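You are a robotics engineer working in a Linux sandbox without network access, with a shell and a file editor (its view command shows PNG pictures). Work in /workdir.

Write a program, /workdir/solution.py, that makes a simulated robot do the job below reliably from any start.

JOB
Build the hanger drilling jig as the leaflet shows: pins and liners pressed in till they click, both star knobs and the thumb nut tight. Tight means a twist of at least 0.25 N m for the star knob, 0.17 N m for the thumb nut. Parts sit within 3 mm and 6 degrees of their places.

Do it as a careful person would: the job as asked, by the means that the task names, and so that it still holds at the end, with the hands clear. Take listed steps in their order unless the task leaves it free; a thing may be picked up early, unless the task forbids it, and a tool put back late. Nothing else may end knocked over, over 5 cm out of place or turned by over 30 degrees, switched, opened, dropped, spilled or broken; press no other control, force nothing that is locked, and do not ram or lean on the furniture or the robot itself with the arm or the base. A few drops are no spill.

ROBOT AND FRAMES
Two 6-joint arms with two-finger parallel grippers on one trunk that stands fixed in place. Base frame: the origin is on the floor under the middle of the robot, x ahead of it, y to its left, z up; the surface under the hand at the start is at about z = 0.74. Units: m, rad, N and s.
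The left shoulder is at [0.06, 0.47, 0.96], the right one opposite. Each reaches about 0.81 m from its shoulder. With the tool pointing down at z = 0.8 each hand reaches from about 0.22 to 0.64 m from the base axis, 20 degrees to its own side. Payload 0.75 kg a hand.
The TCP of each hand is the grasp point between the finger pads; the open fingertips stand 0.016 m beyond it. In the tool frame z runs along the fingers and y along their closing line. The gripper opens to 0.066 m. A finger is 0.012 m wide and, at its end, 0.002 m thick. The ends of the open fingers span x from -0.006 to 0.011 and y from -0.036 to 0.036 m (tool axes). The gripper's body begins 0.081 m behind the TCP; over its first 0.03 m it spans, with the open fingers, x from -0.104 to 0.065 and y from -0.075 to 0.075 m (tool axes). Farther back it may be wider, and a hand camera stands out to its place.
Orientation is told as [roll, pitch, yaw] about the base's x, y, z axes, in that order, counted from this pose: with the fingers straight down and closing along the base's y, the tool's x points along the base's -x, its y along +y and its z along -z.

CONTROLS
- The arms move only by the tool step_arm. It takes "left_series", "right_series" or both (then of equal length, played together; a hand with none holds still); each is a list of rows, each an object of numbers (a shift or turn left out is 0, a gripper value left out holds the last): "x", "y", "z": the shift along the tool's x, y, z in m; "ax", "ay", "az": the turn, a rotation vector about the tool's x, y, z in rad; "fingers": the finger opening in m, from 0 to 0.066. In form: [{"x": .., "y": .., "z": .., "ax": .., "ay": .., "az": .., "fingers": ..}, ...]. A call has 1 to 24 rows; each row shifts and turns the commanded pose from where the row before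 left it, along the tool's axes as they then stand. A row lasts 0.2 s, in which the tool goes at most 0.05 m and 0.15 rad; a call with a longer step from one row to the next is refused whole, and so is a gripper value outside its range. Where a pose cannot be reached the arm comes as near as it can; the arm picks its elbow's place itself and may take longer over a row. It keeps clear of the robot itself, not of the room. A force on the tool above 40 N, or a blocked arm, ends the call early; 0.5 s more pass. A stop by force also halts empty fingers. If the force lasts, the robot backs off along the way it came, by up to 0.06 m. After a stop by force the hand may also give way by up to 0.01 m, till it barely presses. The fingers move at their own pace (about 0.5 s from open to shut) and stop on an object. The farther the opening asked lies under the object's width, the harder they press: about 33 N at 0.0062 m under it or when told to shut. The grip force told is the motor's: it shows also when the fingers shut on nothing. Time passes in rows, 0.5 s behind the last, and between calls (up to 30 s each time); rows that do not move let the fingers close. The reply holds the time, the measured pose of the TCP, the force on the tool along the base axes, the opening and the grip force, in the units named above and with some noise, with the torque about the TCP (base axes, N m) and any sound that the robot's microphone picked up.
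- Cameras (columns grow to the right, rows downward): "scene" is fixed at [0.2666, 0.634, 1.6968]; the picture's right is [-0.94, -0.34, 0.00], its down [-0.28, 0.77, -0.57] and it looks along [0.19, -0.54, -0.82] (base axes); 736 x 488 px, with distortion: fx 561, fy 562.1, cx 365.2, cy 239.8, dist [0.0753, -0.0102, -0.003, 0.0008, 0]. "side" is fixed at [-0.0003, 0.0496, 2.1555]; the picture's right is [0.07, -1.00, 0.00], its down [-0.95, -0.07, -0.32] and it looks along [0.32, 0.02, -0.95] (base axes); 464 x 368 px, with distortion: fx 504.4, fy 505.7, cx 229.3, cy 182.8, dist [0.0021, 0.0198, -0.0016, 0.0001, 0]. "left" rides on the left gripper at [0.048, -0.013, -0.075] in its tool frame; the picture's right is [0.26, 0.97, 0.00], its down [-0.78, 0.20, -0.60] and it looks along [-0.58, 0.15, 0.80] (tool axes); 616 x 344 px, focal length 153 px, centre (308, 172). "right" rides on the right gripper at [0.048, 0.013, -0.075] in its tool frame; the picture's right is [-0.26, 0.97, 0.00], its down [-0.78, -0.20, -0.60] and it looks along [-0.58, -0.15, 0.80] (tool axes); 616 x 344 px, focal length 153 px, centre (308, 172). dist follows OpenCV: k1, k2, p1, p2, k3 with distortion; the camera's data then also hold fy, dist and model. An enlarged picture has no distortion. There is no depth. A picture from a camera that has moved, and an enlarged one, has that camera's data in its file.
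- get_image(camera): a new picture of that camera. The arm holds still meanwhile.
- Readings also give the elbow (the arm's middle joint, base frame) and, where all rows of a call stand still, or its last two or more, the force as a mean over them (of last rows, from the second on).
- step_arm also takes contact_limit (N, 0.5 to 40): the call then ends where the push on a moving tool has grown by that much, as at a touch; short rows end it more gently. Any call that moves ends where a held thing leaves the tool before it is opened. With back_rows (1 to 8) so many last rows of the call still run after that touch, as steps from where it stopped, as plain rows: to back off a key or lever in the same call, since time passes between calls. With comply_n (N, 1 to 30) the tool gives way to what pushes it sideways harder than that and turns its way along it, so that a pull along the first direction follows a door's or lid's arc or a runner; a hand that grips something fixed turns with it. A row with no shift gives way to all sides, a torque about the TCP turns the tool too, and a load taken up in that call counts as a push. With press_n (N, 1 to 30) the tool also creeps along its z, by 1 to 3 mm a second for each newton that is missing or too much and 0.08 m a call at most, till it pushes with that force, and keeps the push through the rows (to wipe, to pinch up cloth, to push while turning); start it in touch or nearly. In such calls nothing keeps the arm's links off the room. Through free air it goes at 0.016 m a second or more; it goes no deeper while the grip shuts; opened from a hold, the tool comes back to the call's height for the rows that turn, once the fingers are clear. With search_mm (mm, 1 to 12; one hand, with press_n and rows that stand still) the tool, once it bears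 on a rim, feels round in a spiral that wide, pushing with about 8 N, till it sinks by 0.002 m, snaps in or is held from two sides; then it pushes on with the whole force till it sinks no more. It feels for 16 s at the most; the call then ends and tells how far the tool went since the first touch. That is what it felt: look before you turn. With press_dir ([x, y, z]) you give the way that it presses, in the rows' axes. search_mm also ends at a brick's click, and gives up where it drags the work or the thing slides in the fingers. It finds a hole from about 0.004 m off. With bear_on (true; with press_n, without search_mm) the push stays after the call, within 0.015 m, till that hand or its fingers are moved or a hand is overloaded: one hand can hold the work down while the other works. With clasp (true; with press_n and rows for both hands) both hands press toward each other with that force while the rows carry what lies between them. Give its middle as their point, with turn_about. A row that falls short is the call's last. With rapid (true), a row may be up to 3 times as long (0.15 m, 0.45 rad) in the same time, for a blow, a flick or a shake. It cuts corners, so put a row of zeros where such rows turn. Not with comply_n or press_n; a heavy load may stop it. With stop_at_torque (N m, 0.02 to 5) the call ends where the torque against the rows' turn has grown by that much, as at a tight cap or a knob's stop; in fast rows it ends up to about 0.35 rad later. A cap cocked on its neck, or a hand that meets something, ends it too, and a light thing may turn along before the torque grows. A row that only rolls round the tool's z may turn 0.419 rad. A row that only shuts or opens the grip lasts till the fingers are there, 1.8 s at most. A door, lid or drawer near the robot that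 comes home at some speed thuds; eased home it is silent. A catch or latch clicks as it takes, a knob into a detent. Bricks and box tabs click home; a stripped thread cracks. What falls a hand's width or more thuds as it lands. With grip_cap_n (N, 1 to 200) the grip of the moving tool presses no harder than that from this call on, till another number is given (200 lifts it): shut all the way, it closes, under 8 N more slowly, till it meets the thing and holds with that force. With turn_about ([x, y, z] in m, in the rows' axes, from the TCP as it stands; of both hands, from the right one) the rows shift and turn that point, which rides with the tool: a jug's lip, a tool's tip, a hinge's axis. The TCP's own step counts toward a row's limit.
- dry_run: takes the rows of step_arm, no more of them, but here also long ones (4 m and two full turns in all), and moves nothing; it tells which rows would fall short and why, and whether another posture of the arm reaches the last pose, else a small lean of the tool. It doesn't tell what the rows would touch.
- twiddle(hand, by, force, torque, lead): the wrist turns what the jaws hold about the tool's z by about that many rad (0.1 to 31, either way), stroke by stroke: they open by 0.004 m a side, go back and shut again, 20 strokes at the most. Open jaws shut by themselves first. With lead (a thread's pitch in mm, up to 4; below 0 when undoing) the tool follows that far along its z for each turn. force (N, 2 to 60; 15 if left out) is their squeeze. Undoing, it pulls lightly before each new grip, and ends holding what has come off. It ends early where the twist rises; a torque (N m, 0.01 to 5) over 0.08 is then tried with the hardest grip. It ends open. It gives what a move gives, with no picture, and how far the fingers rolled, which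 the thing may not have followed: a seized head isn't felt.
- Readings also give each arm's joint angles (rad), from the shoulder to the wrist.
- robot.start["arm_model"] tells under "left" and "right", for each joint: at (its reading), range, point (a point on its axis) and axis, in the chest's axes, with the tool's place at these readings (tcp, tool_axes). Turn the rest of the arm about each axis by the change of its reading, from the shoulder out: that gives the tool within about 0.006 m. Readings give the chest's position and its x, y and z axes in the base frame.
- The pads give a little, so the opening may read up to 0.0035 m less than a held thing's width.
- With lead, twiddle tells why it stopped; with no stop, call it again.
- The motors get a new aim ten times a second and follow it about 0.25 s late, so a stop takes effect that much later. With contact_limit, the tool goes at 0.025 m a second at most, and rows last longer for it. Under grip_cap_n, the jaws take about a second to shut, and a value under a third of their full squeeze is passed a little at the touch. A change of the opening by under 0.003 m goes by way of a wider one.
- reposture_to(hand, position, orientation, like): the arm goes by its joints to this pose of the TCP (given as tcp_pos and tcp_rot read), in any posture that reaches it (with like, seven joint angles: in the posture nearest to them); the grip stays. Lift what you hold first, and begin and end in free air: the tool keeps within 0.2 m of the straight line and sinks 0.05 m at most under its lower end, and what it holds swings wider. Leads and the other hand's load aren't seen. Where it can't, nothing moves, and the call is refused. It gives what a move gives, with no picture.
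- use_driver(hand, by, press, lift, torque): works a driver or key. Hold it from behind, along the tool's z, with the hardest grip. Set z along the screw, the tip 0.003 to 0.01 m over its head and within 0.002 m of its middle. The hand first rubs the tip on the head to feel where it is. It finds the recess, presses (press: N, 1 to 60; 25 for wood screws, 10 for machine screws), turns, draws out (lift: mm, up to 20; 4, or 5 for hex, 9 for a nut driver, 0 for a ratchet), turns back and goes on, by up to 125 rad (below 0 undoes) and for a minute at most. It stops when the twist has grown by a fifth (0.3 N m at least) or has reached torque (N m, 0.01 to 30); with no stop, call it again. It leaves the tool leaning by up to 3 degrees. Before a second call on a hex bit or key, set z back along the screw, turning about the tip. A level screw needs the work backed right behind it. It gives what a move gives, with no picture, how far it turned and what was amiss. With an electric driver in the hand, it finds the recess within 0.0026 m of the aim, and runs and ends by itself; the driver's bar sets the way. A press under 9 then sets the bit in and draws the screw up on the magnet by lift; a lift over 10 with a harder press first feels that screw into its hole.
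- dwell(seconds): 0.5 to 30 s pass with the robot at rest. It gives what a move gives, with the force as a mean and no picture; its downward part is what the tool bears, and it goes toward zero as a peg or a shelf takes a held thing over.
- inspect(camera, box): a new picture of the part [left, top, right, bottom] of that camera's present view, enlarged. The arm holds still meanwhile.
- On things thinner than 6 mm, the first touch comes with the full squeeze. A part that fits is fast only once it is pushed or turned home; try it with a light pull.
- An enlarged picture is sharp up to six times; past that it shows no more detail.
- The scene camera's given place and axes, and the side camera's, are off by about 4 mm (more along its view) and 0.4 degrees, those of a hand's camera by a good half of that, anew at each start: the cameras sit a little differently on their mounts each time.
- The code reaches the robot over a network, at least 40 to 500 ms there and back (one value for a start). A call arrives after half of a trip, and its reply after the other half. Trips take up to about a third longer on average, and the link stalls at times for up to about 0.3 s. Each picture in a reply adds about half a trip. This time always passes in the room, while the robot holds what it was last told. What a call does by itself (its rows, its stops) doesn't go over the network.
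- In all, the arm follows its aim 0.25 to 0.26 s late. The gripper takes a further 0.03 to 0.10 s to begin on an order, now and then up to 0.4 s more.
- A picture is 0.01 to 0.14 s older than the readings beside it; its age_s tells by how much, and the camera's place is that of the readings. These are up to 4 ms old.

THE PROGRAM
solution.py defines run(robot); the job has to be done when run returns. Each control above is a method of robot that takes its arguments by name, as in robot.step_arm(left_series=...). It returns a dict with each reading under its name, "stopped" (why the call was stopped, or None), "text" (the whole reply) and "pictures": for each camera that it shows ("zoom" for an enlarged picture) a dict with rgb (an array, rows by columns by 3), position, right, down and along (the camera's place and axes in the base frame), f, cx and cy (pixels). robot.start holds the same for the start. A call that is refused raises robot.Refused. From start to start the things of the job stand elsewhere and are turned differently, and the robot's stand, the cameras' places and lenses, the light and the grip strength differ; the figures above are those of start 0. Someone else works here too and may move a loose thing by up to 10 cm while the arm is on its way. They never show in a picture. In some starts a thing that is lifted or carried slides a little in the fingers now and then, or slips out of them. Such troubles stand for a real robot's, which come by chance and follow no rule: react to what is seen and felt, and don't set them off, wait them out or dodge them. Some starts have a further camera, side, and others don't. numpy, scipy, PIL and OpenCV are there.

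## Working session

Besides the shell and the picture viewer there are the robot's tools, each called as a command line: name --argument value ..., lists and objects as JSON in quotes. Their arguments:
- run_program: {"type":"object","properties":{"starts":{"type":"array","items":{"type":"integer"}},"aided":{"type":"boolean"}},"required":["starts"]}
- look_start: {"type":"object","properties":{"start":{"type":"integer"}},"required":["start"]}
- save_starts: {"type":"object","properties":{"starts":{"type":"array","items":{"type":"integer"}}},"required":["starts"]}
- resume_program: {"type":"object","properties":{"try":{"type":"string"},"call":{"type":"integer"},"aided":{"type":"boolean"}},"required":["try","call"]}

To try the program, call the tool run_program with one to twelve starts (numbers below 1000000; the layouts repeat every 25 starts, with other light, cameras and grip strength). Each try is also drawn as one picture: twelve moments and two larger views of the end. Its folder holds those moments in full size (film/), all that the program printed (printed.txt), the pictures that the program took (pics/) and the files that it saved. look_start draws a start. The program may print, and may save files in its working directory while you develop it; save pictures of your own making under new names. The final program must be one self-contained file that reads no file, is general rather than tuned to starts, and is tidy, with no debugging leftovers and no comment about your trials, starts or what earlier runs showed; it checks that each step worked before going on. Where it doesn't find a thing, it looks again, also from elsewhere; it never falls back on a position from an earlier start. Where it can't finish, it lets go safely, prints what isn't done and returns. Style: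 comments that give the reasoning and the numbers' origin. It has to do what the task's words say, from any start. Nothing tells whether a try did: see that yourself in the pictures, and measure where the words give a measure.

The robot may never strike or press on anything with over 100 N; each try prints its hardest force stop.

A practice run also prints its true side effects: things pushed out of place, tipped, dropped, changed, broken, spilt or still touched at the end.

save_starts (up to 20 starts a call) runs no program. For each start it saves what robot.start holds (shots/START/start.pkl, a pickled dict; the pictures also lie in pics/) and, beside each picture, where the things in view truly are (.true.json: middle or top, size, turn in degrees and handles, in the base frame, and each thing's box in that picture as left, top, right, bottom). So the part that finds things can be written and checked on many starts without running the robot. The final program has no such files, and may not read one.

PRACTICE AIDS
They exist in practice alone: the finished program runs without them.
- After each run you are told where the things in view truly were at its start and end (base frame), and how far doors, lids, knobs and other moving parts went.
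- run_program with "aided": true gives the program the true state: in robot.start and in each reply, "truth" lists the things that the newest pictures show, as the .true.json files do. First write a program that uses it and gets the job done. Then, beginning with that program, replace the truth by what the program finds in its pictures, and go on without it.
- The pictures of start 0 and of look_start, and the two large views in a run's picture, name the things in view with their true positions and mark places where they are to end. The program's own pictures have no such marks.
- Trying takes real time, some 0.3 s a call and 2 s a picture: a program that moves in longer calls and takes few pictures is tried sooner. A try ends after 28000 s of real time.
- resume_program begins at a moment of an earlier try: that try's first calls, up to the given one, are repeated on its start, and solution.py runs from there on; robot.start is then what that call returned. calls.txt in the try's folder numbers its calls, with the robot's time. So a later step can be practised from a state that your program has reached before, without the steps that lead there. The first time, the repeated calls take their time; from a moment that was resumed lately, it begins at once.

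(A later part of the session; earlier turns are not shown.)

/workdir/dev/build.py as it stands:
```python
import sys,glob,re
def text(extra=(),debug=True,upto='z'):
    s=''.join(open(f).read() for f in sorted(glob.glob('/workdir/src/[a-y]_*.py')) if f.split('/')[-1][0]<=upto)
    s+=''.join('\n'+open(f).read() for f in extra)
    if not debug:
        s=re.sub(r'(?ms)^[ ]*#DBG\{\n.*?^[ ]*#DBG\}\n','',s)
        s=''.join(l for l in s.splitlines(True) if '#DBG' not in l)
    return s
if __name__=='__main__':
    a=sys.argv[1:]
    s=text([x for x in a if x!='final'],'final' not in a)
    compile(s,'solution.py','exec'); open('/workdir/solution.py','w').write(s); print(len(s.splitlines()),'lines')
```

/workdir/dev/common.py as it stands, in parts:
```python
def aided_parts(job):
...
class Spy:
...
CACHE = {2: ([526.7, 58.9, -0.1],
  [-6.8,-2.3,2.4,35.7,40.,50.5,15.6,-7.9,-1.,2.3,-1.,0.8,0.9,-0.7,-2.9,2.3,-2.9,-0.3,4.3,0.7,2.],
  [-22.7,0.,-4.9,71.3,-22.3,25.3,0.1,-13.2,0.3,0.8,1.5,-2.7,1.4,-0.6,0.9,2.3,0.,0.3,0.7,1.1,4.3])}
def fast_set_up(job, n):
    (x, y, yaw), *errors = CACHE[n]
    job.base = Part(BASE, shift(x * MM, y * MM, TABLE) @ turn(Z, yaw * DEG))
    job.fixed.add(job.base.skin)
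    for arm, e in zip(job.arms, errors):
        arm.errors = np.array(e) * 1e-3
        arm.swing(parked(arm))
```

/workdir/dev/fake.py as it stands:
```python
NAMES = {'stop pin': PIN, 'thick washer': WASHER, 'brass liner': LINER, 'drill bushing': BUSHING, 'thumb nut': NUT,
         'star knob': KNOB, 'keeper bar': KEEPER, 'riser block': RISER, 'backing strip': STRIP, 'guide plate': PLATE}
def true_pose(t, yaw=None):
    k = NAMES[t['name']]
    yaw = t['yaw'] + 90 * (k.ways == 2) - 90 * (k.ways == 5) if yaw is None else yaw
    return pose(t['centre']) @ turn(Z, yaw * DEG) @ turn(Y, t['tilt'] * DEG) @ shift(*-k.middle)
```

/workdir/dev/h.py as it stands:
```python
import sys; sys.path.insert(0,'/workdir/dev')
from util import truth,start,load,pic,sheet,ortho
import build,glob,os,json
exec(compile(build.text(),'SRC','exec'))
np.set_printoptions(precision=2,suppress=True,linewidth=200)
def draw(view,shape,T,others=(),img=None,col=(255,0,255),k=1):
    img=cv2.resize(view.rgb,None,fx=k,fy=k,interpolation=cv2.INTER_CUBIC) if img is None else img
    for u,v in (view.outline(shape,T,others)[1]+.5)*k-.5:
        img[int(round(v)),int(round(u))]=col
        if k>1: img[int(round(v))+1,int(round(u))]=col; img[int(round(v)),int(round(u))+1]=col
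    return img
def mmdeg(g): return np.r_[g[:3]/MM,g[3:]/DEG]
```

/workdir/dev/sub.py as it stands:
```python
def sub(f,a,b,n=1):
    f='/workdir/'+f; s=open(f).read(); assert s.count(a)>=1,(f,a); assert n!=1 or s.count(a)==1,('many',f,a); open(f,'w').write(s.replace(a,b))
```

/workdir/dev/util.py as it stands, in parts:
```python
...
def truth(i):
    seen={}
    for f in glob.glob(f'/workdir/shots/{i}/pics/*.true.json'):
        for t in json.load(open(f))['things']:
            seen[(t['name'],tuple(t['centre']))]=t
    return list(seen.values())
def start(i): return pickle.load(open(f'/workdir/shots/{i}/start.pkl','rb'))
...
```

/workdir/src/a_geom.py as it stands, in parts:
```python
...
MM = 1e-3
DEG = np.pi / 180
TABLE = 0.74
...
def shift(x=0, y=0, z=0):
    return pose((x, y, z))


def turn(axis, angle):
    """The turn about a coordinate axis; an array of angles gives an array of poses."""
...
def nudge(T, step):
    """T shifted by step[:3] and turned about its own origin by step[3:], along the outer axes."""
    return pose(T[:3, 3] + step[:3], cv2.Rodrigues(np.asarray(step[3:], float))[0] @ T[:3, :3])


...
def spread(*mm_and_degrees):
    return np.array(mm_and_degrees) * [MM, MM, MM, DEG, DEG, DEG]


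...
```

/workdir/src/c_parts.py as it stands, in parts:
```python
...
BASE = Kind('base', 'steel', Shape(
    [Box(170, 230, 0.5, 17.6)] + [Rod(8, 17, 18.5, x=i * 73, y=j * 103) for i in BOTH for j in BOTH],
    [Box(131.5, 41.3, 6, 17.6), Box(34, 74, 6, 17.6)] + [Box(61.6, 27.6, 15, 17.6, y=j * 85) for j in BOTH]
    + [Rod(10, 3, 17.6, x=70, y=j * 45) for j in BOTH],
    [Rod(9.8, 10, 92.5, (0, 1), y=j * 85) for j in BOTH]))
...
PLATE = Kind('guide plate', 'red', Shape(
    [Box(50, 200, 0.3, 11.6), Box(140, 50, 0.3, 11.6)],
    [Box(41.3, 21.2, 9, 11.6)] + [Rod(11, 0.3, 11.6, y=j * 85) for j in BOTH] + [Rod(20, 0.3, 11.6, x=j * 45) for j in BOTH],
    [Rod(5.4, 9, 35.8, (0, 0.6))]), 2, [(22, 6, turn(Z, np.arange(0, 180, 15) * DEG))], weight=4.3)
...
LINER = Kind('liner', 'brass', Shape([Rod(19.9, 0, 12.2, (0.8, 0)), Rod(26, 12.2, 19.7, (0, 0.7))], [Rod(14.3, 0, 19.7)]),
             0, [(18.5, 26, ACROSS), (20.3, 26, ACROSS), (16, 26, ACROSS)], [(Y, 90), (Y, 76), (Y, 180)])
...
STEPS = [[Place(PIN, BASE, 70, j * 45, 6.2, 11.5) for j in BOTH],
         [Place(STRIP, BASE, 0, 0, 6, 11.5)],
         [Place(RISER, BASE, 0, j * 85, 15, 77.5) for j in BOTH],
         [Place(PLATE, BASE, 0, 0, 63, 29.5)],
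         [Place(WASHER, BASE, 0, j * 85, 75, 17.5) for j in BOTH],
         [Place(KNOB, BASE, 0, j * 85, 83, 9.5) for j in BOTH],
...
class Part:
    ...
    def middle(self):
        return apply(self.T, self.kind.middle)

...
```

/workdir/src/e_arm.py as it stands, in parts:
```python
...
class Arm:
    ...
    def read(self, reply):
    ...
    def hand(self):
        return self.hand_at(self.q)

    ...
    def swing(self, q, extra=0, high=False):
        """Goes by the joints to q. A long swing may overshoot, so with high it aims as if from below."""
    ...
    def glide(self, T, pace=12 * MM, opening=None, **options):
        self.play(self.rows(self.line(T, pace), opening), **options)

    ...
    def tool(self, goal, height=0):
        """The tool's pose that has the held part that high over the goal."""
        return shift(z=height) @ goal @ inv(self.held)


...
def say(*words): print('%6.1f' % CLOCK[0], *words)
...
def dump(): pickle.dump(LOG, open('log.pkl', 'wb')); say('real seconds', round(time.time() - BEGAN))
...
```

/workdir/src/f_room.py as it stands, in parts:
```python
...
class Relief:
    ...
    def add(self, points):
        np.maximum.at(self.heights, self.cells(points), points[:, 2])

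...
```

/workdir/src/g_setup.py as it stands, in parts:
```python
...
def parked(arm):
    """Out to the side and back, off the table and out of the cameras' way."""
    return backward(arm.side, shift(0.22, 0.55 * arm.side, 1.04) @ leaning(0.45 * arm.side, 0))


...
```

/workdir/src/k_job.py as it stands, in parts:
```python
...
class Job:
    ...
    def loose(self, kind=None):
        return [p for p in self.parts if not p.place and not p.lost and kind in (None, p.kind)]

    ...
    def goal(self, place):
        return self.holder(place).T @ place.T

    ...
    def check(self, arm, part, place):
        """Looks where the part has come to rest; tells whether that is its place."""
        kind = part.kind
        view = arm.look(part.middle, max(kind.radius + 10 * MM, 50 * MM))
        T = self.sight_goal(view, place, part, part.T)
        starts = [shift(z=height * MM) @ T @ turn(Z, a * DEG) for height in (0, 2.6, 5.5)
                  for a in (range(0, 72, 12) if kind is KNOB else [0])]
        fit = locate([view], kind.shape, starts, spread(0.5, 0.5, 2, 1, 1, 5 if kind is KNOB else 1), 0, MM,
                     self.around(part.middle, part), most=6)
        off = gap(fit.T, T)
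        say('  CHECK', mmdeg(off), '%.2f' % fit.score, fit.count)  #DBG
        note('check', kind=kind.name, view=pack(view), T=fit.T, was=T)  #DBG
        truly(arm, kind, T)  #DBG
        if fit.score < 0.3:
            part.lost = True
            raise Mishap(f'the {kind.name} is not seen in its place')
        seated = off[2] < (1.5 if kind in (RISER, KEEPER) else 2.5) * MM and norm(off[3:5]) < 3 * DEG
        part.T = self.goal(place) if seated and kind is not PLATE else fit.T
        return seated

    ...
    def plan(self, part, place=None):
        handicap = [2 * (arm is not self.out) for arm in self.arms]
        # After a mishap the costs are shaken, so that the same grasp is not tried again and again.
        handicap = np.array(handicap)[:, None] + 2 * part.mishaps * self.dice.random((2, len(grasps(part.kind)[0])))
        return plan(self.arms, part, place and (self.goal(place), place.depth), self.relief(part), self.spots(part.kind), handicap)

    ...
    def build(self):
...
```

```bash
cd /workdir && sed -n 1,140p runs/027_start2/printed.txt | cut -c1-170 | grep -v "holder\|place cost"
```

```text
   4.8 move stop pin left cost 6.3 True [596.8 103.8 746.2]
   7.1 pick stop pin left lean 15 q [ 0.7  0.5  1.7  0.3  0.8 -1.5] seen [-0.6 -0.3 -0.1 -0.1  0.  -0. ] 0.71
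  12.2   gripped 14.6 32.6 off [0.1 0.7 0.  0.2 0.1 0.2]
  16.1   held [ 0.3  0.  -0.   0.2  0.  -0.1] 0.79 123 or [ 0.3  0.  -0.1  0.2  0.  -0.1] 0.79 opening 14.6
  19.8     peck [0. 0.] from [ 0.7 -0.  14.8] [-0.1 -0.8  6.  -0.1 -0.  -0.1] F [-8.4  6.4  6.8] M [ 0.6  1.7 -0.1] w 14.6
  20.8     down [ 1.4 -1.6  4.4 -0.4 -0.4 -0.1] F [ 1.  -2.2  8.6] M [2.6 3.2 0.6] w 14.6
  21.8    >> None ['heard: snap']
  21.8     F9 [ 0.6 -1.3 -0.7 -0.1 -0.1  0. ] F [ 6.5 -5.1 13. ] M [ 0.7  1.2 -0.2]
  23.8   CHECK [ 0.  -0.  -0.2  0.7  1.3  0. ] 0.52 157
  23.8    truth [0.59, 0.115, 0.766] 158.0 2
  23.8 move stop pin left cost 7.0 True [596.6  13.8 746.2]
  27.3 pick stop pin left lean 40 q [ 1.   0.9  1.  -0.3  0.5  0.3] seen [-1.4 -0.5 -0.4 -0.  -0.1 -0. ] 0.70
  33.7   gripped 14.6 33.0 off [ 0.9 -0.4 -0.1 -0.  -0.1  0.3]
  37.8   held [-0.  -0.2 -0.2  0.3 -0.4 -0.6] 0.82 156 or [-0.  -0.2 -0.2  0.4 -0.4 -0.5] 0.82 opening 14.6
  41.2     peck [0. 0.] from [ 0.2  0.6 13.1] [ 1.6 -1.5  7.4 -0.2 -0.3 -0.3] F [-7.6  7.8  6.6] M [ 3.6  1.4 -0.5] w 14.6
  42.3     down [ 2.5 -2.4  5.9 -0.5 -0.6 -0.1] F [-0.1  1.6  9.2] M [2.7 2.4 0.2] w 14.6
  43.3     F9 [ 2.3 -2.2  5.4 -0.6  0.1  0.7] F [-3.6  4.5 12.5] M [-1.9 -3.6 -1.3]
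  44.3     F13 [ 2.1 -1.8  4.3 -0.6  0.2  0.8] F [ 2.5 -2.8 15.3] M [-1.8 -2.5 -1.1]
  45.3    >> None ['heard: snap']
  45.3     F16 [-0.5 -0.1 -1.5 -0.2  1.3  1.1] F [ 5.7 -5.2 14.2] M [0.9 0.2 0.4]
  47.5   CHECK [ 0.1 -0.  -0.6 -0.5  0.4 -0. ] 0.64 154
  47.5    truth [0.59, 0.025, 0.766] 13.0 1
  47.5 move backing strip left cost 8.8 True [526.7  58.9 746. ]
  50.5 pick backing strip left lean -10 q [0.8 0.5 1.9 0.1 0.9 0.3] seen [-0.8  0.3 -0.4  0.   0.  -0.3] 0.97
  55.0   gripped 38.7 32.9 off [ 0.9 -0.2  0.8 -0.2 -0.2  0.1]
  60.8   held [-1.4  0.   0.  -0.2  0.4  0.2] 0.95 115 or [-1.4  0.  -0.1 -0.3  0.4  0.2] 0.96 opening 38.7
  65.0     peck [0. 0.] from [ 0.3 -0.9 15.2] [-0.3 -0.4  5.2  0.1  0.1 -0.2] F [-7.9  8.8  6. ] M [ 0.6  0.3 -1.8] w 38.7
  66.0     down [ 0.5 -1.   4.9 -0.  -0.1 -0. ] F [ 3.6 -6.5 12.6] M [3.4 3.3 0.2] w 38.7
  69.8     jiggled [ 0.7 -1.2  4.8 -0.8  0.3  0.5] F [ 3.5 -1.2  5.9] M [ 0.4  3.  -1.1] w 38.9
  73.6     jiggled [-2.4 -0.7 -1.5 -1.   0.8  0.1] F [ 9.5 -8.8  1. ] M [ 1.   3.  -0.6] w 38.7
  75.6   CHECK [ 0.  -0.1  1.3  0.1 -0.1  0.1] 0.95 178
  75.6    truth [0.519, 0.07, 0.752] -90.0 0
  75.6 move riser left cost 1.2 True [526.8 143.9 755. ]
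  80.4 pick riser left lean 0 q [ 0.4  0.   2.4 -0.   0.6  1.4] seen [ 0.4  1.2 -0.5 -0.1  0.1  0. ] 0.78
  87.3   gripped 25.7 32.9 off [ 0.3 -0.8  0.2 -0.3 -0.1  0.1]
  92.9   held [ 0.   0.5 -0.  -0.2  0.6  0.1] 0.80 174 or [ -8.7   0.5  -2.1  -0.4 -10.6   0.2] 0.83 opening 25.7
  97.9     peck [0. 0.] from [ 0.9 -0.2 80.9] [-0.5  0.9 65.6  0.2  0.1  0. ] F [ 1.8 -1.   0.5] M [0.7 0.  0.8] w 25.7
 101.5     down [ 0.7  0.3 -0.1  0.1  0.  -0. ] F [ 4.9 -2.8  6.4] M [ 2.   4.1 -0.4] w 25.7
 105.3     jiggled [ 0.1 -0.1 -0.2 -0.4  0.4  0.1] F [-6.1  4.3  1.8] M [-0.9  1.7 -0.2] w 25.7
 107.5   CHECK [ 0.2 -0.4 -0.3 -0.1 -0.5 -0.3] 0.85 234
 107.5    truth [0.52, 0.155, 0.779] -90.0 0
 107.5 move riser left cost 10.3 True [526.6 -26.1 755. ]
 111.2 pick riser left lean -40 q [0.4 0.6 1.8 0.3 1.4 0.3] seen [-0.1  0.8 -0.6  0.2 -0.1 -0.1] 0.85
 116.9   gripped 25.7 32.7 off [ 0.8 -0.5 -0.5 -0.2 -0.1 -0.1]
 121.9   held [-1.2  0.5  0.3 -0.1  0.2 -0.4] 0.83 165 or [-0.5  0.6  1.6  0.   1.2 -0.5] 0.88 opening 25.7
 127.2     peck [0. 0.] from [ 0.6 -0.6 79.7] [ 4.6 -1.7 78.1  0.1 -1.7 -0.5] F [ 4.4 -9.6  7.3] M [2.2 2.2 0.6] w 25.7
 127.2    truth [0.525, -0.016, 0.858] 89.0 1
 131.4     peck [-0.5  0.2] from [-0.7  0.2 81.1] [ 3.4  0.4 78.1  0.2 -1.3 -0.4] F [-3.8  5.4  5.3] M [1.7 0.8 1.1] w 25.7
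 131.4    truth [0.524, -0.014, 0.858] 89.0 0
 136.6     peck [-0.2  0.8] from [ 0.7  0.8 81.2] [ 3.3 -0.2 78.   0.1 -1.5 -0.3] F [ 4.8 -8.6  7.6] M [2.1 2.  0.4] w 25.7
 136.6    truth [0.524, -0.014, 0.858] 89.0 0
 142.0     peck [-0.8 -0.8] from [-0.  -0.5 80.2] [ 4.2 -2.3 77.8 -0.1 -1.6 -0.1] F [ 1.5 -4.7  7.4] M [1.1 1.5 0.4] w 25.7
 143.1   held [-0.1  0.1  0.2  0.  -0.  -0.2] 0.86 161 or [-0.   0.1  0.8  0.1 -0.3 -0.1] 0.90 opening 25.7
 148.6     peck [-1.  1.] from [ 1.1  1.1 83.8] [ 4.1 -0.3 77.8  0.  -1.7 -0.4] F [  6.  -11.3   7.8] M [1.7 2.1 1.1] w 25.7
 153.4     peck [-1.2  0.8] from [-1.4  1.5 80. ] [ 2.9  0.5 78.   0.1 -1.7 -0.4] F [ 3.  -6.   6.8] M [2.1 1.5 0.3] w 25.7
 158.3     peck [-1.2 -1. ] from [ 0.1 -0.5 79.4] [-0.3 -0.8 69.5  0.4 -0.6 -0.2] F [ 1.8 -3.2  0.6] M [1.1 1.6 0.4] w 25.7
 161.7    >> stopped in row 14 (left hand): the force on the tool changed by as much as was asked; the commanded pose now lies on the row's line, as far along as the tool
 161.7     down [-1.  -0.6 12.9  0.9 -0.8 -0.5] F [ 2.3 -4.   0.1] M [-1.4 -1.1 -1. ] w 25.7
 166.3     jiggled [-3.5 -0.8 -0.6 -0.9  1.2  0.2] F [-7.3 14.8  4. ] M [-1.8  1.2 -1.8] w 25.7
 168.6   CHECK [ 0.3 -0.7 -0.4 -1.  -0.8  0.8] 0.86 196
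 168.6    truth [0.519, -0.015, 0.779] 90.0 0
 168.6 move guide plate left cost 0.4 True [526.7  58.9 803. ]
 173.6 pick guide plate left lean 10 q [ 0.5  0.7  1.4 -0.2  0.9  1.1] seen [-0.2  0.  -0.2 -0.  -0.1 -0.5] 0.75
 179.5   gripped 5.5 33.3 off [-0.9  0.2 -2.  -0.1  0.2  0.2]
 184.2   held [-0.1 -0.   0.1  0.1  0.1 -0.1] 0.82 390 or [-0.1 -0.   0.1  0.1  0.1 -0.1] 0.82 opening 5.5
 189.9     peck [0. 0.] from [ 0.3 -1.4 31. ] [-1.   0.7 18.5  0.2  0.3  0.1] F [-11.8   9.1  -2.4] M [-0.6 -0.1  0.4] w 5.5
 191.6     down [ 0.6 -0.9  0.5 -0.  -0.1  0. ] F [ 6.  -4.3  4.7] M [ 1.4  2.7 -0.8] w 5.5
 193.8   CHECK [ 0.1 -0.3  1.3 -0.5 -0.5  0.1] 0.78 608
 193.8    truth [0.52, 0.07, 0.822] -90.0 0
 193.8 move washer left cost 1.2 True [526.8 143.9 815. ]
 197.6 pick washer left lean 0 q [ 1.1  1.   0.8 -0.   1.3  1.9] seen [-1.9 -0.7 -0.   0.  -0.   0. ] 0.73
 203.7   gripped 23.7 33.1 off [-0.2  0.2 -1.6  0.1  0.2  0. ]
 209.0   held [-0.1  0.1  0.4  0.2 -0.2  0. ] 0.85 166 or [-0.2  0.1  0.5  0.4 -0.4  0. ] 0.85 opening 23.7
 212.3     peck [0. 0.] from [ 0.6  0.8 19.4] [-0.7 -0.2  7.7  0.2  0.1  0.1] F [0.4 0.4 2.5] M [ 1.5  0.7 -0.1] w 23.7
 213.4     down [ 0.  -0.4  0.8  0.1 -0.2  0. ] F [-0.1 -1.3  8.3] M [1.8 2.4 0.6] w 23.7
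 215.4   CHECK [ 0.3  0.1  1.2 -0.3  0.3 -0. ] 0.73 182
 215.4    truth [0.52, 0.155, 0.82] 0.0 0
 215.4 move bushing right cost 8.0 False [ 310. -100.  740.]
 221.3 pick bushing right lean 0 q [ 0.6  0.3  2.1 -0.1  0.8  0.2] seen [-1.   0.2  0.4 -0.1  0.  -0. ] 0.70
 226.3   gripped 23.0 32.6 off [ 0.2 -0.5 -0.4 -0.1  0.1  0.2]
 230.0   held [-0.5 -1.   0.1 -0.2 -0.3 -0. ] 0.67 233 or [-0.6 -1.1  0.1 -0.  -0.5  0. ] 0.67 opening 23.0
 231.9     laid [ 0.8  2.7 -0.7  0.6 -0.3  0. ] F [-5.7 -8.2  2.4] M [-1.4  0.   0.2] w 23.0
 233.9 move thumb nut right cost 6.0 False [310. -50. 740.]
 237.8 pick thumb nut right lean 0 q [ 0.9  0.5  1.7 -0.1  0.9 -0.8] seen [-1.5  1.  -0.7  0.   0.   0. ] 0.63
 241.8   gripped 23.9 32.6 off [ 0.4  0.8  0.7  0.3 -0.1 -0.2]
 246.4   held [-0.7 -1.   0.8 -0.3  0.1  0. ] 0.80 137 or [-1.2 -1.2  1.3 -0.1 -0.6  0. ] 0.82 opening 23.1
 248.5     laid [ 0.8 -1.7 -1.5 -0.   0.2 -0. ] F [-0.1 -2.3  6.5] M [-1.1  2.2  0.8] w 23.1
 250.5 move liner right cost 6.0 False [ 310. -150.  740.]
 253.9 pick liner right lean 0 q [ 0.7  0.6  1.6 -0.1  1.  -0.1] seen [-1.4 -0.4 -0.2  0.  -0.   0. ] 0.81
 257.5   gripped 23.9 33.3 off [ 0.5 -0.5 -0.4 -0.1  0.   0.1]
 261.8   held [-0.7 -1.1  0.6  0.3 -0.6  0. ] 0.74 166 or [-0.9 -1.2  0.8  0.5 -0.7 -0. ] 0.75 opening 23.9
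 263.7     laid [ 0.2  1.7 -0.6  0.1 -0.2  0.1] F [-2.9 -1.9  6.9] M [-1.6  0.7 -1.1] w 23.9
 265.7 move liner right cost 6.0 False [ 355. -150.  740.]
 270.6 pick liner right lean 0 q [ 1.   0.5  1.8 -0.1  0.9 -0.4] seen [ 0.7  0.  -0.2  0.  -0.   0. ] 0.73
 274.4   gripped 24.6 33.3 off [ 0.4  1.3  1.8  0.4 -0.1 -0.2]
 278.7   held [-0.2 -1.1  0.8  0.1 -0.3  0. ] 0.73 176 or [-0.3 -1.2  1.   0.4 -0.3  0. ] 0.74 opening 24.6
 280.6     laid [ 0.2  0.8 -0.8  0.  -0.  -0.1] F [-0.8 -1.5  3.3] M [-1.3  0.9  0.6] w 24.6
 282.6 move liner right cost 6.0 False [ 310. -150.  740.]
 287.7 pick liner right lean 0 q [ 0.9  0.5  1.7 -0.1  0.9 -1.5] seen [ 0.  -0.3 -0.1  0.1  0.   0. ] 0.70
 291.3   gripped 24.7 32.9 off [-0.3 -0.1 -0.5 -0.1  0.2  0.2]
 294.6   held [ 0.4 -1.   0.5 -0.1 -0.3 -0. ] 0.73 173 or [ 0.4 -1.1  0.6 -0.  -0.3 -0. ] 0.73 opening 24.7
 296.4     laid [ 1.6  1.5 -0.4  0.5 -0.4 -0.1] F [-2.  -4.2  2.3] M [-0.9  0.   0.6] w 24.7
 298.4 move liner right cost 6.0 False [ 355. -150.  740.]
 303.2 pick liner right lean 0 q [ 0.9  0.5  1.8 -0.1  0.9  0.9] seen [-1.6 -0.7 -0.3 -0.  -0.1 -0. ] 0.72
 307.0   gripped 23.9 33.2 off [ 0.2  0.2 -0.3 -0.   0.1 -0.2]
 310.0   held [-0.6 -1.1  0.5  0.2 -0.9  0. ] 0.74 166 or [-0.7 -1.2  0.7  0.5 -1.1  0. ] 0.75 opening 23.9
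 311.9     laid [ 1.7  3.6 -0.1  0.4 -0.5  0. ] F [-4.9 -4.4  3.1] M [-1.4  0.5 -0.5] w 23.9
 313.9 move liner right cost 6.0 False [ 310. -150.  740.]
 317.2 pick liner right lean 0 q [ 0.9  0.6  1.6 -0.1  1.   0. ] seen [ 0.1  1.1 -0.1  0.1 -0.   0. ] 0.76
 320.8   gripped 24.4 33.2 off [-0.2  0.1 -0.6 -0.   0.2  0. ]
 323.2    >> stopped (right hand): the held thing left the tool; the commanded pose is now the measured one ['stopped (right hand): the held thing left the tool; the comm
```

```bash
cd /workdir && cat > dev/t_washer.py <<'E'
from h import *
import time
exec(open('/workdir/dev/fake.py').read()); exec(open('/workdir/dev/common.py').read())
class R: pass
r=R(); r.start=start(2); r.start['truth']=truth(2); r.start.setdefault('stopped',None); r.start.setdefault('text','')
job=Job(r)
Arm.swing=lambda *a,**k:None
fast_set_up(job,2); aided_parts(job)
for step in STEPS:
    for place in step:
        part=sorted(job.loose(place.kind),key=lambda p:p.middle[1])[0]
        t=time.time(); m=job.plan(part,place)
        print(place.kind.name, m and (m.arm.name, round(m.cost,1), m.last, round(np.arcsin(-m.tool[2,0])/DEG)), round(time.time()-t,1))
        part.T,part.place=job.goal(place),place
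        if part.kind is PLATE and len(sys.argv)>1: part.T=nudge(part.T,spread(.1,-.3,1.3,-.5,-.5,.1))
E
cd dev && python3 t_washer.py; echo; python3 t_washer.py bias | sed -n 6,10p; grep -n "" ../runs/027_start2/calls.txt | awk -F' ' '{print}' | sed -n '150,190p' | cut -c1-120
```

```text
stop pin ('left', np.float64(9.0), np.True_, 40) 0.1
stop pin ('left', np.float64(6.3), np.True_, 15) 0.1
backing strip ('left', np.float64(10.8), np.True_, -10) 0.0
riser ('left', np.float64(12.3), np.True_, -40) 0.1
riser ('left', np.float64(3.2), np.True_, 0) 0.0
guide plate ('left', np.float64(2.4), np.True_, 10) 0.1
washer ('right', np.float64(6.3), np.True_, 25) 0.3
washer ('left', np.float64(3.2), np.True_, 0) 0.3
star knob ('right', np.float64(7.0), np.True_, 35) 0.0
star knob ('left', np.float64(2.0), np.True_, 0) 0.1
liner ('right', np.float64(8.6), np.True_, 35) 0.1
liner ('left', np.float64(5.5), np.True_, 20) 0.1
bushing ('right', np.float64(7.4), np.True_, 35) 0.1
bushing ('left', np.float64(3.4), np.True_, 20) 0.1
keeper bar ('left', np.float64(8.9), np.True_, 25) 0.0
thumb nut ('left', np.float64(5.3), np.True_, 30) 0.1

guide plate ('left', np.float64(2.4), np.True_, 10) 0.1
washer None 0.2
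washer ('left', np.float64(3.2), np.True_, 0) 0.3
star knob ('right', np.float64(7.0), np.True_, 35) 0.1
star knob ('left', np.float64(2.0), np.True_, 0) 0.1
150:150 186.9 s reposture_to
151:151 187.7 s reposture_to
152:152 188.6 s reposture_to
153:153 189.9 s step_arm
154:154 191.6 s step_arm
155:155 193.8 s step_arm
156:156 193.9 s inspect
157:157 195.5 s reposture_to
158:158 197.6 s reposture_to
159:159 197.7 s inspect
160:160 199.6 s step_arm
161:161 200.4 s reposture_to
162:162 202.7 s step_arm
163:163 203.7 s step_arm
164:164 204.9 s step_arm
165:165 207.7 s reposture_to
166:166 209.0 s reposture_to
167:167 209.1 s inspect
168:168 210.7 s step_arm
169:169 212.3 s step_arm
170:170 213.4 s step_arm
171:171 215.4 s step_arm
172:172 215.5 s inspect
173:173 219.2 s reposture_to
174:174 221.3 s reposture_to
175:175 221.4 s inspect
176:176 223.2 s step_arm
177:177 224.5 s step_arm
178:178 225.3 s reposture_to
179:179 226.3 s step_arm
180:180 227.6 s step_arm
181:181 229.1 s reposture_to
182:182 230.0 s reposture_to
183:183 230.1 s inspect
184:184 231.9 s step_arm
185:185 233.9 s step_arm
186:186 236.7 s reposture_to
187:187 237.8 s reposture_to
188:188 237.9 s inspect
189:189 239.5 s step_arm
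190:190 240.8 s step_arm
```

```bash
cd /workdir && python3 - <<'E'
import sys; sys.path.insert(0,'dev')
from sub import sub
sub('src/k_job.py', """        part.T = self.goal(place) if seated and kind is not PLATE else fit.T
""", """        # The plate has some play on its studs, and the later parts go by the plate.
        part.T = nudge(self.goal(place), off * [1, 1, 0, 0, 0, 1] * (kind is PLATE)) if seated else fit.T
""")
E
cat >> dev/common.py <<'E'
def resumed(job, n):
    robot = job.robot
    for arm in job.arms: arm.errors = np.array(CACHE[n][1 + (arm.side < 0)]) * 1e-3
    x, y, yaw = CACHE[n][0]
    job.base = Part(BASE, shift(x * MM, y * MM, TABLE) @ turn(Z, yaw * DEG)); job.fixed.add(job.base.skin)
    for arm in job.arms:
        if arm.hand[2, 3] < 1.0:
            arm.glide(shift(z=.06) @ arm.hand)
        arm.swing(parked(arm))
    robot.start = dict(robot.start); robot.start['truth'] = robot.get_image(camera='scene')['truth']
    aided_parts(job)
    for place in sum(STEPS, []):
        for p in job.loose(place.kind):
            if norm(p.T[:3, 3] - job.goal(place)[:3, 3]) < 7 * MM: p.T, p.place = job.goal(place), place; say('placed', p.kind.name)
E
cat > dev/x6.py <<'E'
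SKIP_PRESS = lambda kind, goal: kind is LINER and goal[0, 3] < .52
def run(robot):
    spy = Spy(robot)
    spy.start = dict(spy.start); spy.start['pictures'] = {n: robot.get_image(camera=n)['pictures'][n] for n in ('left', 'right')}
    job = Job(spy)
    try:
        resumed(job, 2); job.build()
    finally:
        dump()
E
python3 dev/build.py dev/fake.py dev/common.py dev/x6.py
```

```text
1550 lines
```

resume_program --try "027_start2" --call 172 --aided true

```text
start 2: the program crashed; ended at 455 s after 142 calls; force stops 5, the hardest at 46 N; side effects: dj knob1 is still touched; picture: runs/028_start2/film.png
truly, at the start (base frame, m): backing strip middle [0.324, 0.209, 0.746], turned 70.0 degrees; guide plate middle [0.532, 0.259, 0.758], turned -15.0 degrees; riser block middle [0.297, 0.369, 0.764], turned -29.0 degrees; thick washer middle [0.324, -0.042, 0.744], turned 168.0 degrees; drill bushing middle [0.336, 0.109, 0.758], turned 138.0 degrees; riser block middle [0.32, 0.285, 0.764], turned -82.0 degrees; thick washer middle [0.317, -0.207, 0.744], turned -135.0 degrees; drill bushing middle [0.331, -0.272, 0.758], turned 37.0 degrees; keeper bar middle [0.398, -0.076, 0.751], turned -11.0 degrees; stop pin middle [0.382, 0.136, 0.76], turned 83.0 degrees; star knob middle [0.514, -0.273, 0.754], turned -38.0 degrees; brass liner middle [0.4, -0.178, 0.75], turned -135.0 degrees; stop pin middle [0.483, -0.071, 0.76], turned 0.0 degrees; star knob middle [0.317, 0.017, 0.754], turned 98.0 degrees; brass liner middle [0.371, 0.005, 0.75], turned -107.0 degrees; thumb nut middle [0.324, -0.131, 0.749], turned 83.0 degrees
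truly, at the end (base frame, m): backing strip middle [0.519, 0.07, 0.752], turned -90.0 degrees; guide plate middle [0.52, 0.07, 0.822], turned -90.0 degrees; riser block middle [0.52, 0.155, 0.779], turned -90.0 degrees; thick washer middle [0.52, 0.155, 0.82], turned 0.0 degrees; drill bushing middle [0.336, 0.109, 0.758], turned 138.0 degrees; riser block middle [0.519, -0.015, 0.779], turned 90.0 degrees; thick washer middle [0.52, -0.015, 0.82], turned -101.0 degrees; drill bushing middle [0.331, -0.272, 0.758], turned 37.0 degrees; keeper bar middle [0.398, -0.076, 0.751], turned -11.0 degrees; stop pin middle [0.59, 0.115, 0.766], turned 158.0 degrees; star knob middle [0.514, -0.273, 0.754], turned -38.0 degrees; brass liner middle [0.4, -0.178, 0.75], turned -135.0 degrees; stop pin middle [0.59, 0.025, 0.766], turned 13.0 degrees; star knob middle [0.52, 0.156, 0.838], turned -154.0 degrees; brass liner middle [0.371, 0.005, 0.75], turned -107.0 degrees; thumb nut middle [0.324, -0.131, 0.749], turned 83.0 degrees
 is now the measured one']
Trying again: the star knob slipped out.
 424.4 refound star knob [528.9 145.4 824. ] 1.0
 424.4 move star knob left cost 0.6 True [526.8 143.9 823. ]
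 427.1 pick star knob left lean -5 q [ 0.7  0.8  0.8 -0.1  1.5 -1.2] seen [-1.9 -1.4 -0.1  0.1 -0.   0.5] 0.71
 431.5   gripped 37.7 33.2 off [-0.8  0.3 -2.1  0.1  0.  -0.2]
 432.7   place cost 0.1
 435.0    >> stopped (left hand): the held thing left the tool; the commanded pose is now the measured one ['stopped (left hand): the held thing left the tool; the commanded pose is now the measured one']
Trying again: the star knob slipped out.
 436.8 refound star knob [528.9 145.4 824. ] 1.0
 436.8 move star knob left cost 0.6 True [526.8 143.9 823. ]
 438.3 pick star knob left lean 5 q [ 0.6  0.8  0.9  0.   1.4 -1.3] seen [-1.8 -1.9  0.1  0.1 -0.  -0.4] 0.71
 442.7   gripped 37.7 33.1 off [-0.7  0.6 -2.5  0.2  0.4 -0. ]
 443.9   place cost 0.0
 447.5   held [-0.2 -0.2  0.1 -0.2  0.5 -0.2] 0.25 155 or [-3.3 -0.  -1.1 -0.  25.2  2.2] 0.38 opening 31.9
 447.5   holder [0.6 0.1 0.9 0.  0.1 0.1] 0.71 106
 447.5   room 144 144
 450.8    >> stopped (left hand): the force on the tool passed its limit at 40 N (the readings are from after the stop); the commanded pose is now the measured one ['stopped (left hand): the force on the tool passed its limit at 40 N (the readings are from after the stop); the commanded pose is now the measured one']
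Trying again: the left arm was stopped (stopped (left hand): the force on the tool passed its limit at 40 N (the readings are from after the stop); the commanded pose is now the measured one).
 452.7   place cost 0.0
 454.9    >> stopped (left hand): the arm was blocked; the commanded pose is now the measured one ['stopped (left hand): the arm was blocked; the commanded pose is now the measured one']
Trying again: the left arm was stopped (stopped (left hand): the arm was blocked; the commanded pose is now the measured one).
 454.9 real seconds 479
Traceback (most recent call last):
  File "solution.py", line 1548, in run
    resumed(job, 2); job.build()
                     ~~~~~~~~~^^
  File "solution.py", line 1471, in build
    raise Stuck(f'too many tries with the {step[0].kind.name}')
<run_path>.Stuck: too many tries with the star knob
```

```bash
cd /workdir && sed -n 1,110p runs/028_start2/printed.txt | cut -c1-190 | grep -v "place cost\|placed"; head -12 runs/028_start2/calls.txt
```

```text
 220.7 move washer right cost 6.3 True [526.6 -26.1 815. ]
 225.3 pick washer right lean 25 q [ 1.   0.3  2.2 -0.9  0.5  1.7] seen [-1.6  0.3  0.4 -0.  -0.1  0. ] 0.72
 229.4   gripped 23.4 33.3 off [ 0.2  1.4  0.3  0.2 -0.1 -0.1]
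 233.8   held [ 0.  -1.6 -0.1 -0.   0.3  0. ] 0.81 155 or [ 0.  -1.6 -0.1  0.1  0.3 -0.1] 0.81 opening 23.4
 233.8   holder [-0.3  0.  -0.3 -0.   0.2 -0.1] 0.81 188
 238.1     peck [0. 0.] from [-0.4 -0.1 19.1] [ 2.2  1.5 18.8  0.5 -0.5 -0. ] F [1.  1.1 8.8] M [-1.2  2.5 -0.6] w 22.9
 238.1    truth [0.521, -0.012, 0.837] -101.0 1
 241.5     peck [ 0.2 -0.8] from [ 1.  -1.3 20.5] [ 0.9 -1.6  7.1  0.   0.  -0.1] F [3.3 2.4 3.4] M [-0.7  0.9  0.6] w 22.9
 242.6     down [ 2.1 -0.5  1.5  0.3 -0.4 -0.3] F [2.5 2.  8.2] M [-2.   1.7 -1.5] w 22.9
 244.7   holder [-0.1 -0.4 -0.1 -0.2  0.1 -0. ] 0.77 360
 244.7   CHECK [-0.1 -0.2  1.2  0.1 -0.5  0. ] 0.76 174
 244.7    truth [0.52, -0.015, 0.82] -101.0 0
 244.7 move star knob left cost 2.0 True [526.8 143.9 823. ]
 250.1 pick star knob left lean 0 q [ 1.1  0.7  1.2 -0.   1.1  0.8] seen [-2.6 -0.5  0.  -0.   0.  -0.6] 0.72
 254.9   gripped 37.7 32.8 off [ 0.   0.6 -2.3  0.1  0.1  0.1]
 258.2   held [ 1.2  0.8 -0.4  0.4 -0.5 -0.9] 0.65 179 or [ 1.5  0.8 -0.6  0.4 -0.2 -1.2] 0.67 opening 37.7
 258.2   holder [-0.2 -0.1 -0.1 -0.1 -0.   0.1] 0.63 94
 258.2   room 144 144
 261.2     set [ 0.3  0.1 10.7  0.1 -0.1 -0. ] F [-2.6  2.9  7.7] M [0.1 2.4 0.1] w 37.6
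 266.0     turned [  -0.2   -0.4   10.1    0.2   -0.3 -144. ] F [ 9.8 -7.9 -0.2] M [2.1 0.1 1.4] w 37.6
 267.4     pulled [  -0.6   -0.2   10.6    0.1   -0.3 -144. ] F [ -9.3   6.5 -16.4] M [-1.9 -4.7 -0.1] w 37.6
 274.0     stroke 0.9 [ 0.2  1.4 -2.3  0.3  0.3  0.5] F [10.  -8.1 -1. ] M [ 0.  -1.1  1. ] w 38.4 12 9.6
 274.0    truth [0.521, 0.156, 0.845] 127.0 0
 281.3     stroke 1.4 [ 0.2 -1.4 -1.5  0.   0.2 -0. ] F [ 13.  -10.1   0.7] M [ 0.3 -0.3  1. ] w 38.2 12 9.8
 287.9     stroke 1.9 [-0.2  1.5 -0.8  0.3  0.3  0.6] F [13.2 -9.6  0. ] M [3.7 1.3 1.4] w 38.2 12 10.0
 294.5     stroke 2.4 [-0.3 -1.5 -1.2 -0.1  0.1  0.5] F [ 15.8 -11.   -0.2] M [2.  1.6 0.9] w 38.2 12 9.8
 301.1     stroke 2.9 [ 0.4  1.5 -2.1  0.3  0.3  0.4] F [ 15.2 -11.9   0.2] M [3.4 0.3 1.1] w 38.4 12 9.8
 301.1    truth [0.521, 0.156, 0.842] 126.0 0
 308.1     stroke 3.4 [ 0.2 -1.5 -1.6 -0.1  0.1  0.4] F [ 13.5 -11.9   0. ] M [1.7 1.6 1.4] w 38.2 12 9.7
 314.8     stroke 3.9 [-0.4  1.1 -2.   0.3  0.6  0.6] F [12.8 -9.7 -0.2] M [3.6 1.8 1.2] w 38.4 12 9.5
 321.9     stroke 4.4 [-0.2 -1.5 -2.3  0.1  0.1  0.2] F [ 13.7 -11.1  -0.3] M [1.4 1.4 1.4] w 38.2 12 9.8
 329.3     stroke 4.9 [-1.6  0.9 -2.1  0.4  0.7  0. ] F [11.5 -9.3  0.4] M [2.9 2.2 0.8] w 38.4 12 9.7
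 329.3    truth [0.521, 0.156, 0.839] 124.0 0
 336.0     stroke 5.4 [-1.  -1.6 -2.   0.1  0.5  0.4] F [ 9.3 -7.5 -0.2] M [-0.5 -1.2  1.2] w 38.2 12 10.3
 343.6     stroke 5.9 [-1.9 -1.9 -2.5 -0.3  0.6  0.4] F [ 4.  -4.3 -0.3] M [ 0.4 -1.1  3.2] w 38.1 12 10.1
 350.1     stroke 6.4 [-18.5  -9.6  -0.1   0.4   2.6  -0. ] F [-8.9 -1.2  4.5] M [-1.9 -2.5  6. ] w 30.2 12 7.4
 350.1    truth [0.52, 0.156, 0.838] 158.0 0
 356.4     stroke 6.9 [-17.9  -8.2  -1.3   0.8   3.1   0. ] F [-2.5 -4.3  5.1] M [3.  1.2 5.5] w 30.3 16 8.0
 356.4    truth [0.521, 0.156, 0.838] 153.0 0
 362.4     stroke 7.4 [-23.3 -15.7   0.1   0.7   3.2  -0.8] F [-9.8 -1.3  7.3] M [-0.7 -4.4  4.9] w 13.4 20 9.9
 362.4    truth [0.521, 0.156, 0.838] 151.0 0
 368.5     stroke 7.9 [-23.  -17.1   0.1   0.4   2.8  -1. ] F [-6.7 -5.2  4.6] M [-1.4 -3.4  4.1] w 0.0 26 5.6
 368.5    truth [0.521, 0.156, 0.838] 147.0 0
 373.2    >> stopped in row 17 (left hand): the force on the tool passed its limit at 46 N (the readings are from after the stop); the commanded pose is now the measured one []
Trying again: the left arm was stopped (stopped in row 17 (left hand): the force on the tool passed its limit at 46 N (the readings are from after the stop); the commanded pose is now the me
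 375.1 move star knob left cost 0.3 True [526.8 143.9 823. ]
 378.0 pick star knob left lean 5 q [ 1.1  0.8  1.3 -0.1  1.1  1.5] seen [ 1.8 12.5 -0.  -0.  -0.  -0.5] 0.06
Trying again: the star knob is not where it was.
 379.2 refound star knob [528.9 145.4 824. ] 1.0
 379.2 move star knob left cost 0.4 True [526.8 143.9 823. ]
 382.7 pick star knob left lean 5 q [ 0.6  0.7  1.   0.   1.3 -0.7] seen [-1.7 -1.6  0.3  0.1  0.1  0.4] 0.65
 387.5   gripped 37.7 32.5 off [-0.6  1.2 -0.3  0.2  0.3  0.3]
 390.9    >> stopped (left hand): the force on the tool passed its limit at 40 N (the readings are from after the stop); the commanded pose is now the measured one ['stopped (left hand): the
Trying again: the left arm was stopped (stopped (left hand): the force on the tool passed its limit at 40 N (the readings are from after the stop); the commanded pose is now the measured one
 394.1    >> stopped (left hand): the force on the tool passed its limit at 40 N (the readings are from after the stop); the commanded pose is now the measured one ['stopped (left hand): the
Trying again: the left arm was stopped (stopped (left hand): the force on the tool passed its limit at 40 N (the readings are from after the stop); the commanded pose is now the measured one
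 397.2    >> stopped (left hand): the force on the tool passed its limit at 40 N (the readings are from after the stop); the commanded pose is now the measured one ['stopped (left hand): the
Trying again: the left arm was stopped (stopped (left hand): the force on the tool passed its limit at 40 N (the readings are from after the stop); the commanded pose is now the measured one
 400.3    >> stopped (left hand): the held thing left the tool; the commanded pose is now the measured one ['stopped (left hand): the held thing left the tool; the commanded pose is now the 
Trying again: the star knob slipped out.
 402.1 refound star knob [528.9 145.4 824. ] 1.0
 402.1 move star knob left cost 1.5 True [526.8 143.9 823. ]
 404.0 pick star knob left lean 15 q [ 0.7  0.6  1.2 -0.2  1.1  0.8] seen [-1.6 -1.6  0.4 -0.   0.1  0. ] 0.61
 407.9   gripped 38.0 33.0 off [ 0.2  0.7 -0.4  0.1 -0.   0.1]
 411.4    >> stopped (left hand): the held thing left the tool; the commanded pose is now the measured one ['stopped (left hand): the held thing left the tool; the commanded pose is now the 
Trying again: the star knob slipped out.
 413.2 refound star knob [528.9 145.4 824. ] 1.0
 413.2 move star knob left cost 2.1 True [526.8 143.9 823. ]
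 414.5 pick star knob left lean 20 q [ 0.7  0.6  1.3 -0.3  1.   0.8] seen [-1.5 -1.5  0.7 -0.   0.  -0. ] 0.59
 419.1   gripped 38.0 33.3 off [-0.3  0.3 -0.5  0.2 -0.   0. ]
 422.6    >> stopped (left hand): the held thing left the tool; the commanded pose is now the measured one ['stopped (left hand): the held thing left the tool; the commanded pose is now the 
Trying again: the star knob slipped out.
 424.4 refound star knob [528.9 145.4 824. ] 1.0
 424.4 move star knob left cost 0.6 True [526.8 143.9 823. ]
 427.1 pick star knob left lean -5 q [ 0.7  0.8  0.8 -0.1  1.5 -1.2] seen [-1.9 -1.4 -0.1  0.1 -0.   0.5] 0.71
 431.5   gripped 37.7 33.2 off [-0.8  0.3 -2.1  0.1  0.  -0.2]
 435.0    >> stopped (left hand): the held thing left the tool; the commanded pose is now the measured one ['stopped (left hand): the held thing left the tool; the commanded pose is now the 
Trying again: the star knob slipped out.
 436.8 refound star knob [528.9 145.4 824. ] 1.0
 436.8 move star knob left cost 0.6 True [526.8 143.9 823. ]
 438.3 pick star knob left lean 5 q [ 0.6  0.8  0.9  0.   1.4 -1.3] seen [-1.8 -1.9  0.1  0.1 -0.  -0.4] 0.71
 442.7   gripped 37.7 33.1 off [-0.7  0.6 -2.5  0.2  0.4 -0. ]
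 447.5   held [-0.2 -0.2  0.1 -0.2  0.5 -0.2] 0.25 155 or [-3.3 -0.  -1.1 -0.  25.2  2.2] 0.38 opening 31.9
 447.5   holder [0.6 0.1 0.9 0.  0.1 0.1] 0.71 106
 447.5   room 144 144
 450.8    >> stopped (left hand): the force on the tool passed its limit at 40 N (the readings are from after the stop); the commanded pose is now the measured one ['stopped (left hand): the
Trying again: the left arm was stopped (stopped (left hand): the force on the tool passed its limit at 40 N (the readings are from after the stop); the commanded pose is now the measured one
 454.9    >> stopped (left hand): the arm was blocked; the commanded pose is now the measured one ['stopped (left hand): the arm was blocked; the commanded pose is now the measured one']
Trying again: the left arm was stopped (stopped (left hand): the arm was blocked; the commanded pose is now the measured one).
 454.9 real seconds 479
Traceback (most recent call last):
1 2.3 s reposture_to
2 4.8 s reposture_to
3 7.1 s reposture_to
4 7.2 s inspect
5 8.8 s step_arm
6 10.4 s step_arm
7 11.2 s reposture_to
8 12.2 s step_arm
9 13.4 s step_arm
10 15.0 s reposture_to
11 16.1 s reposture_to
12 16.2 s inspect
```

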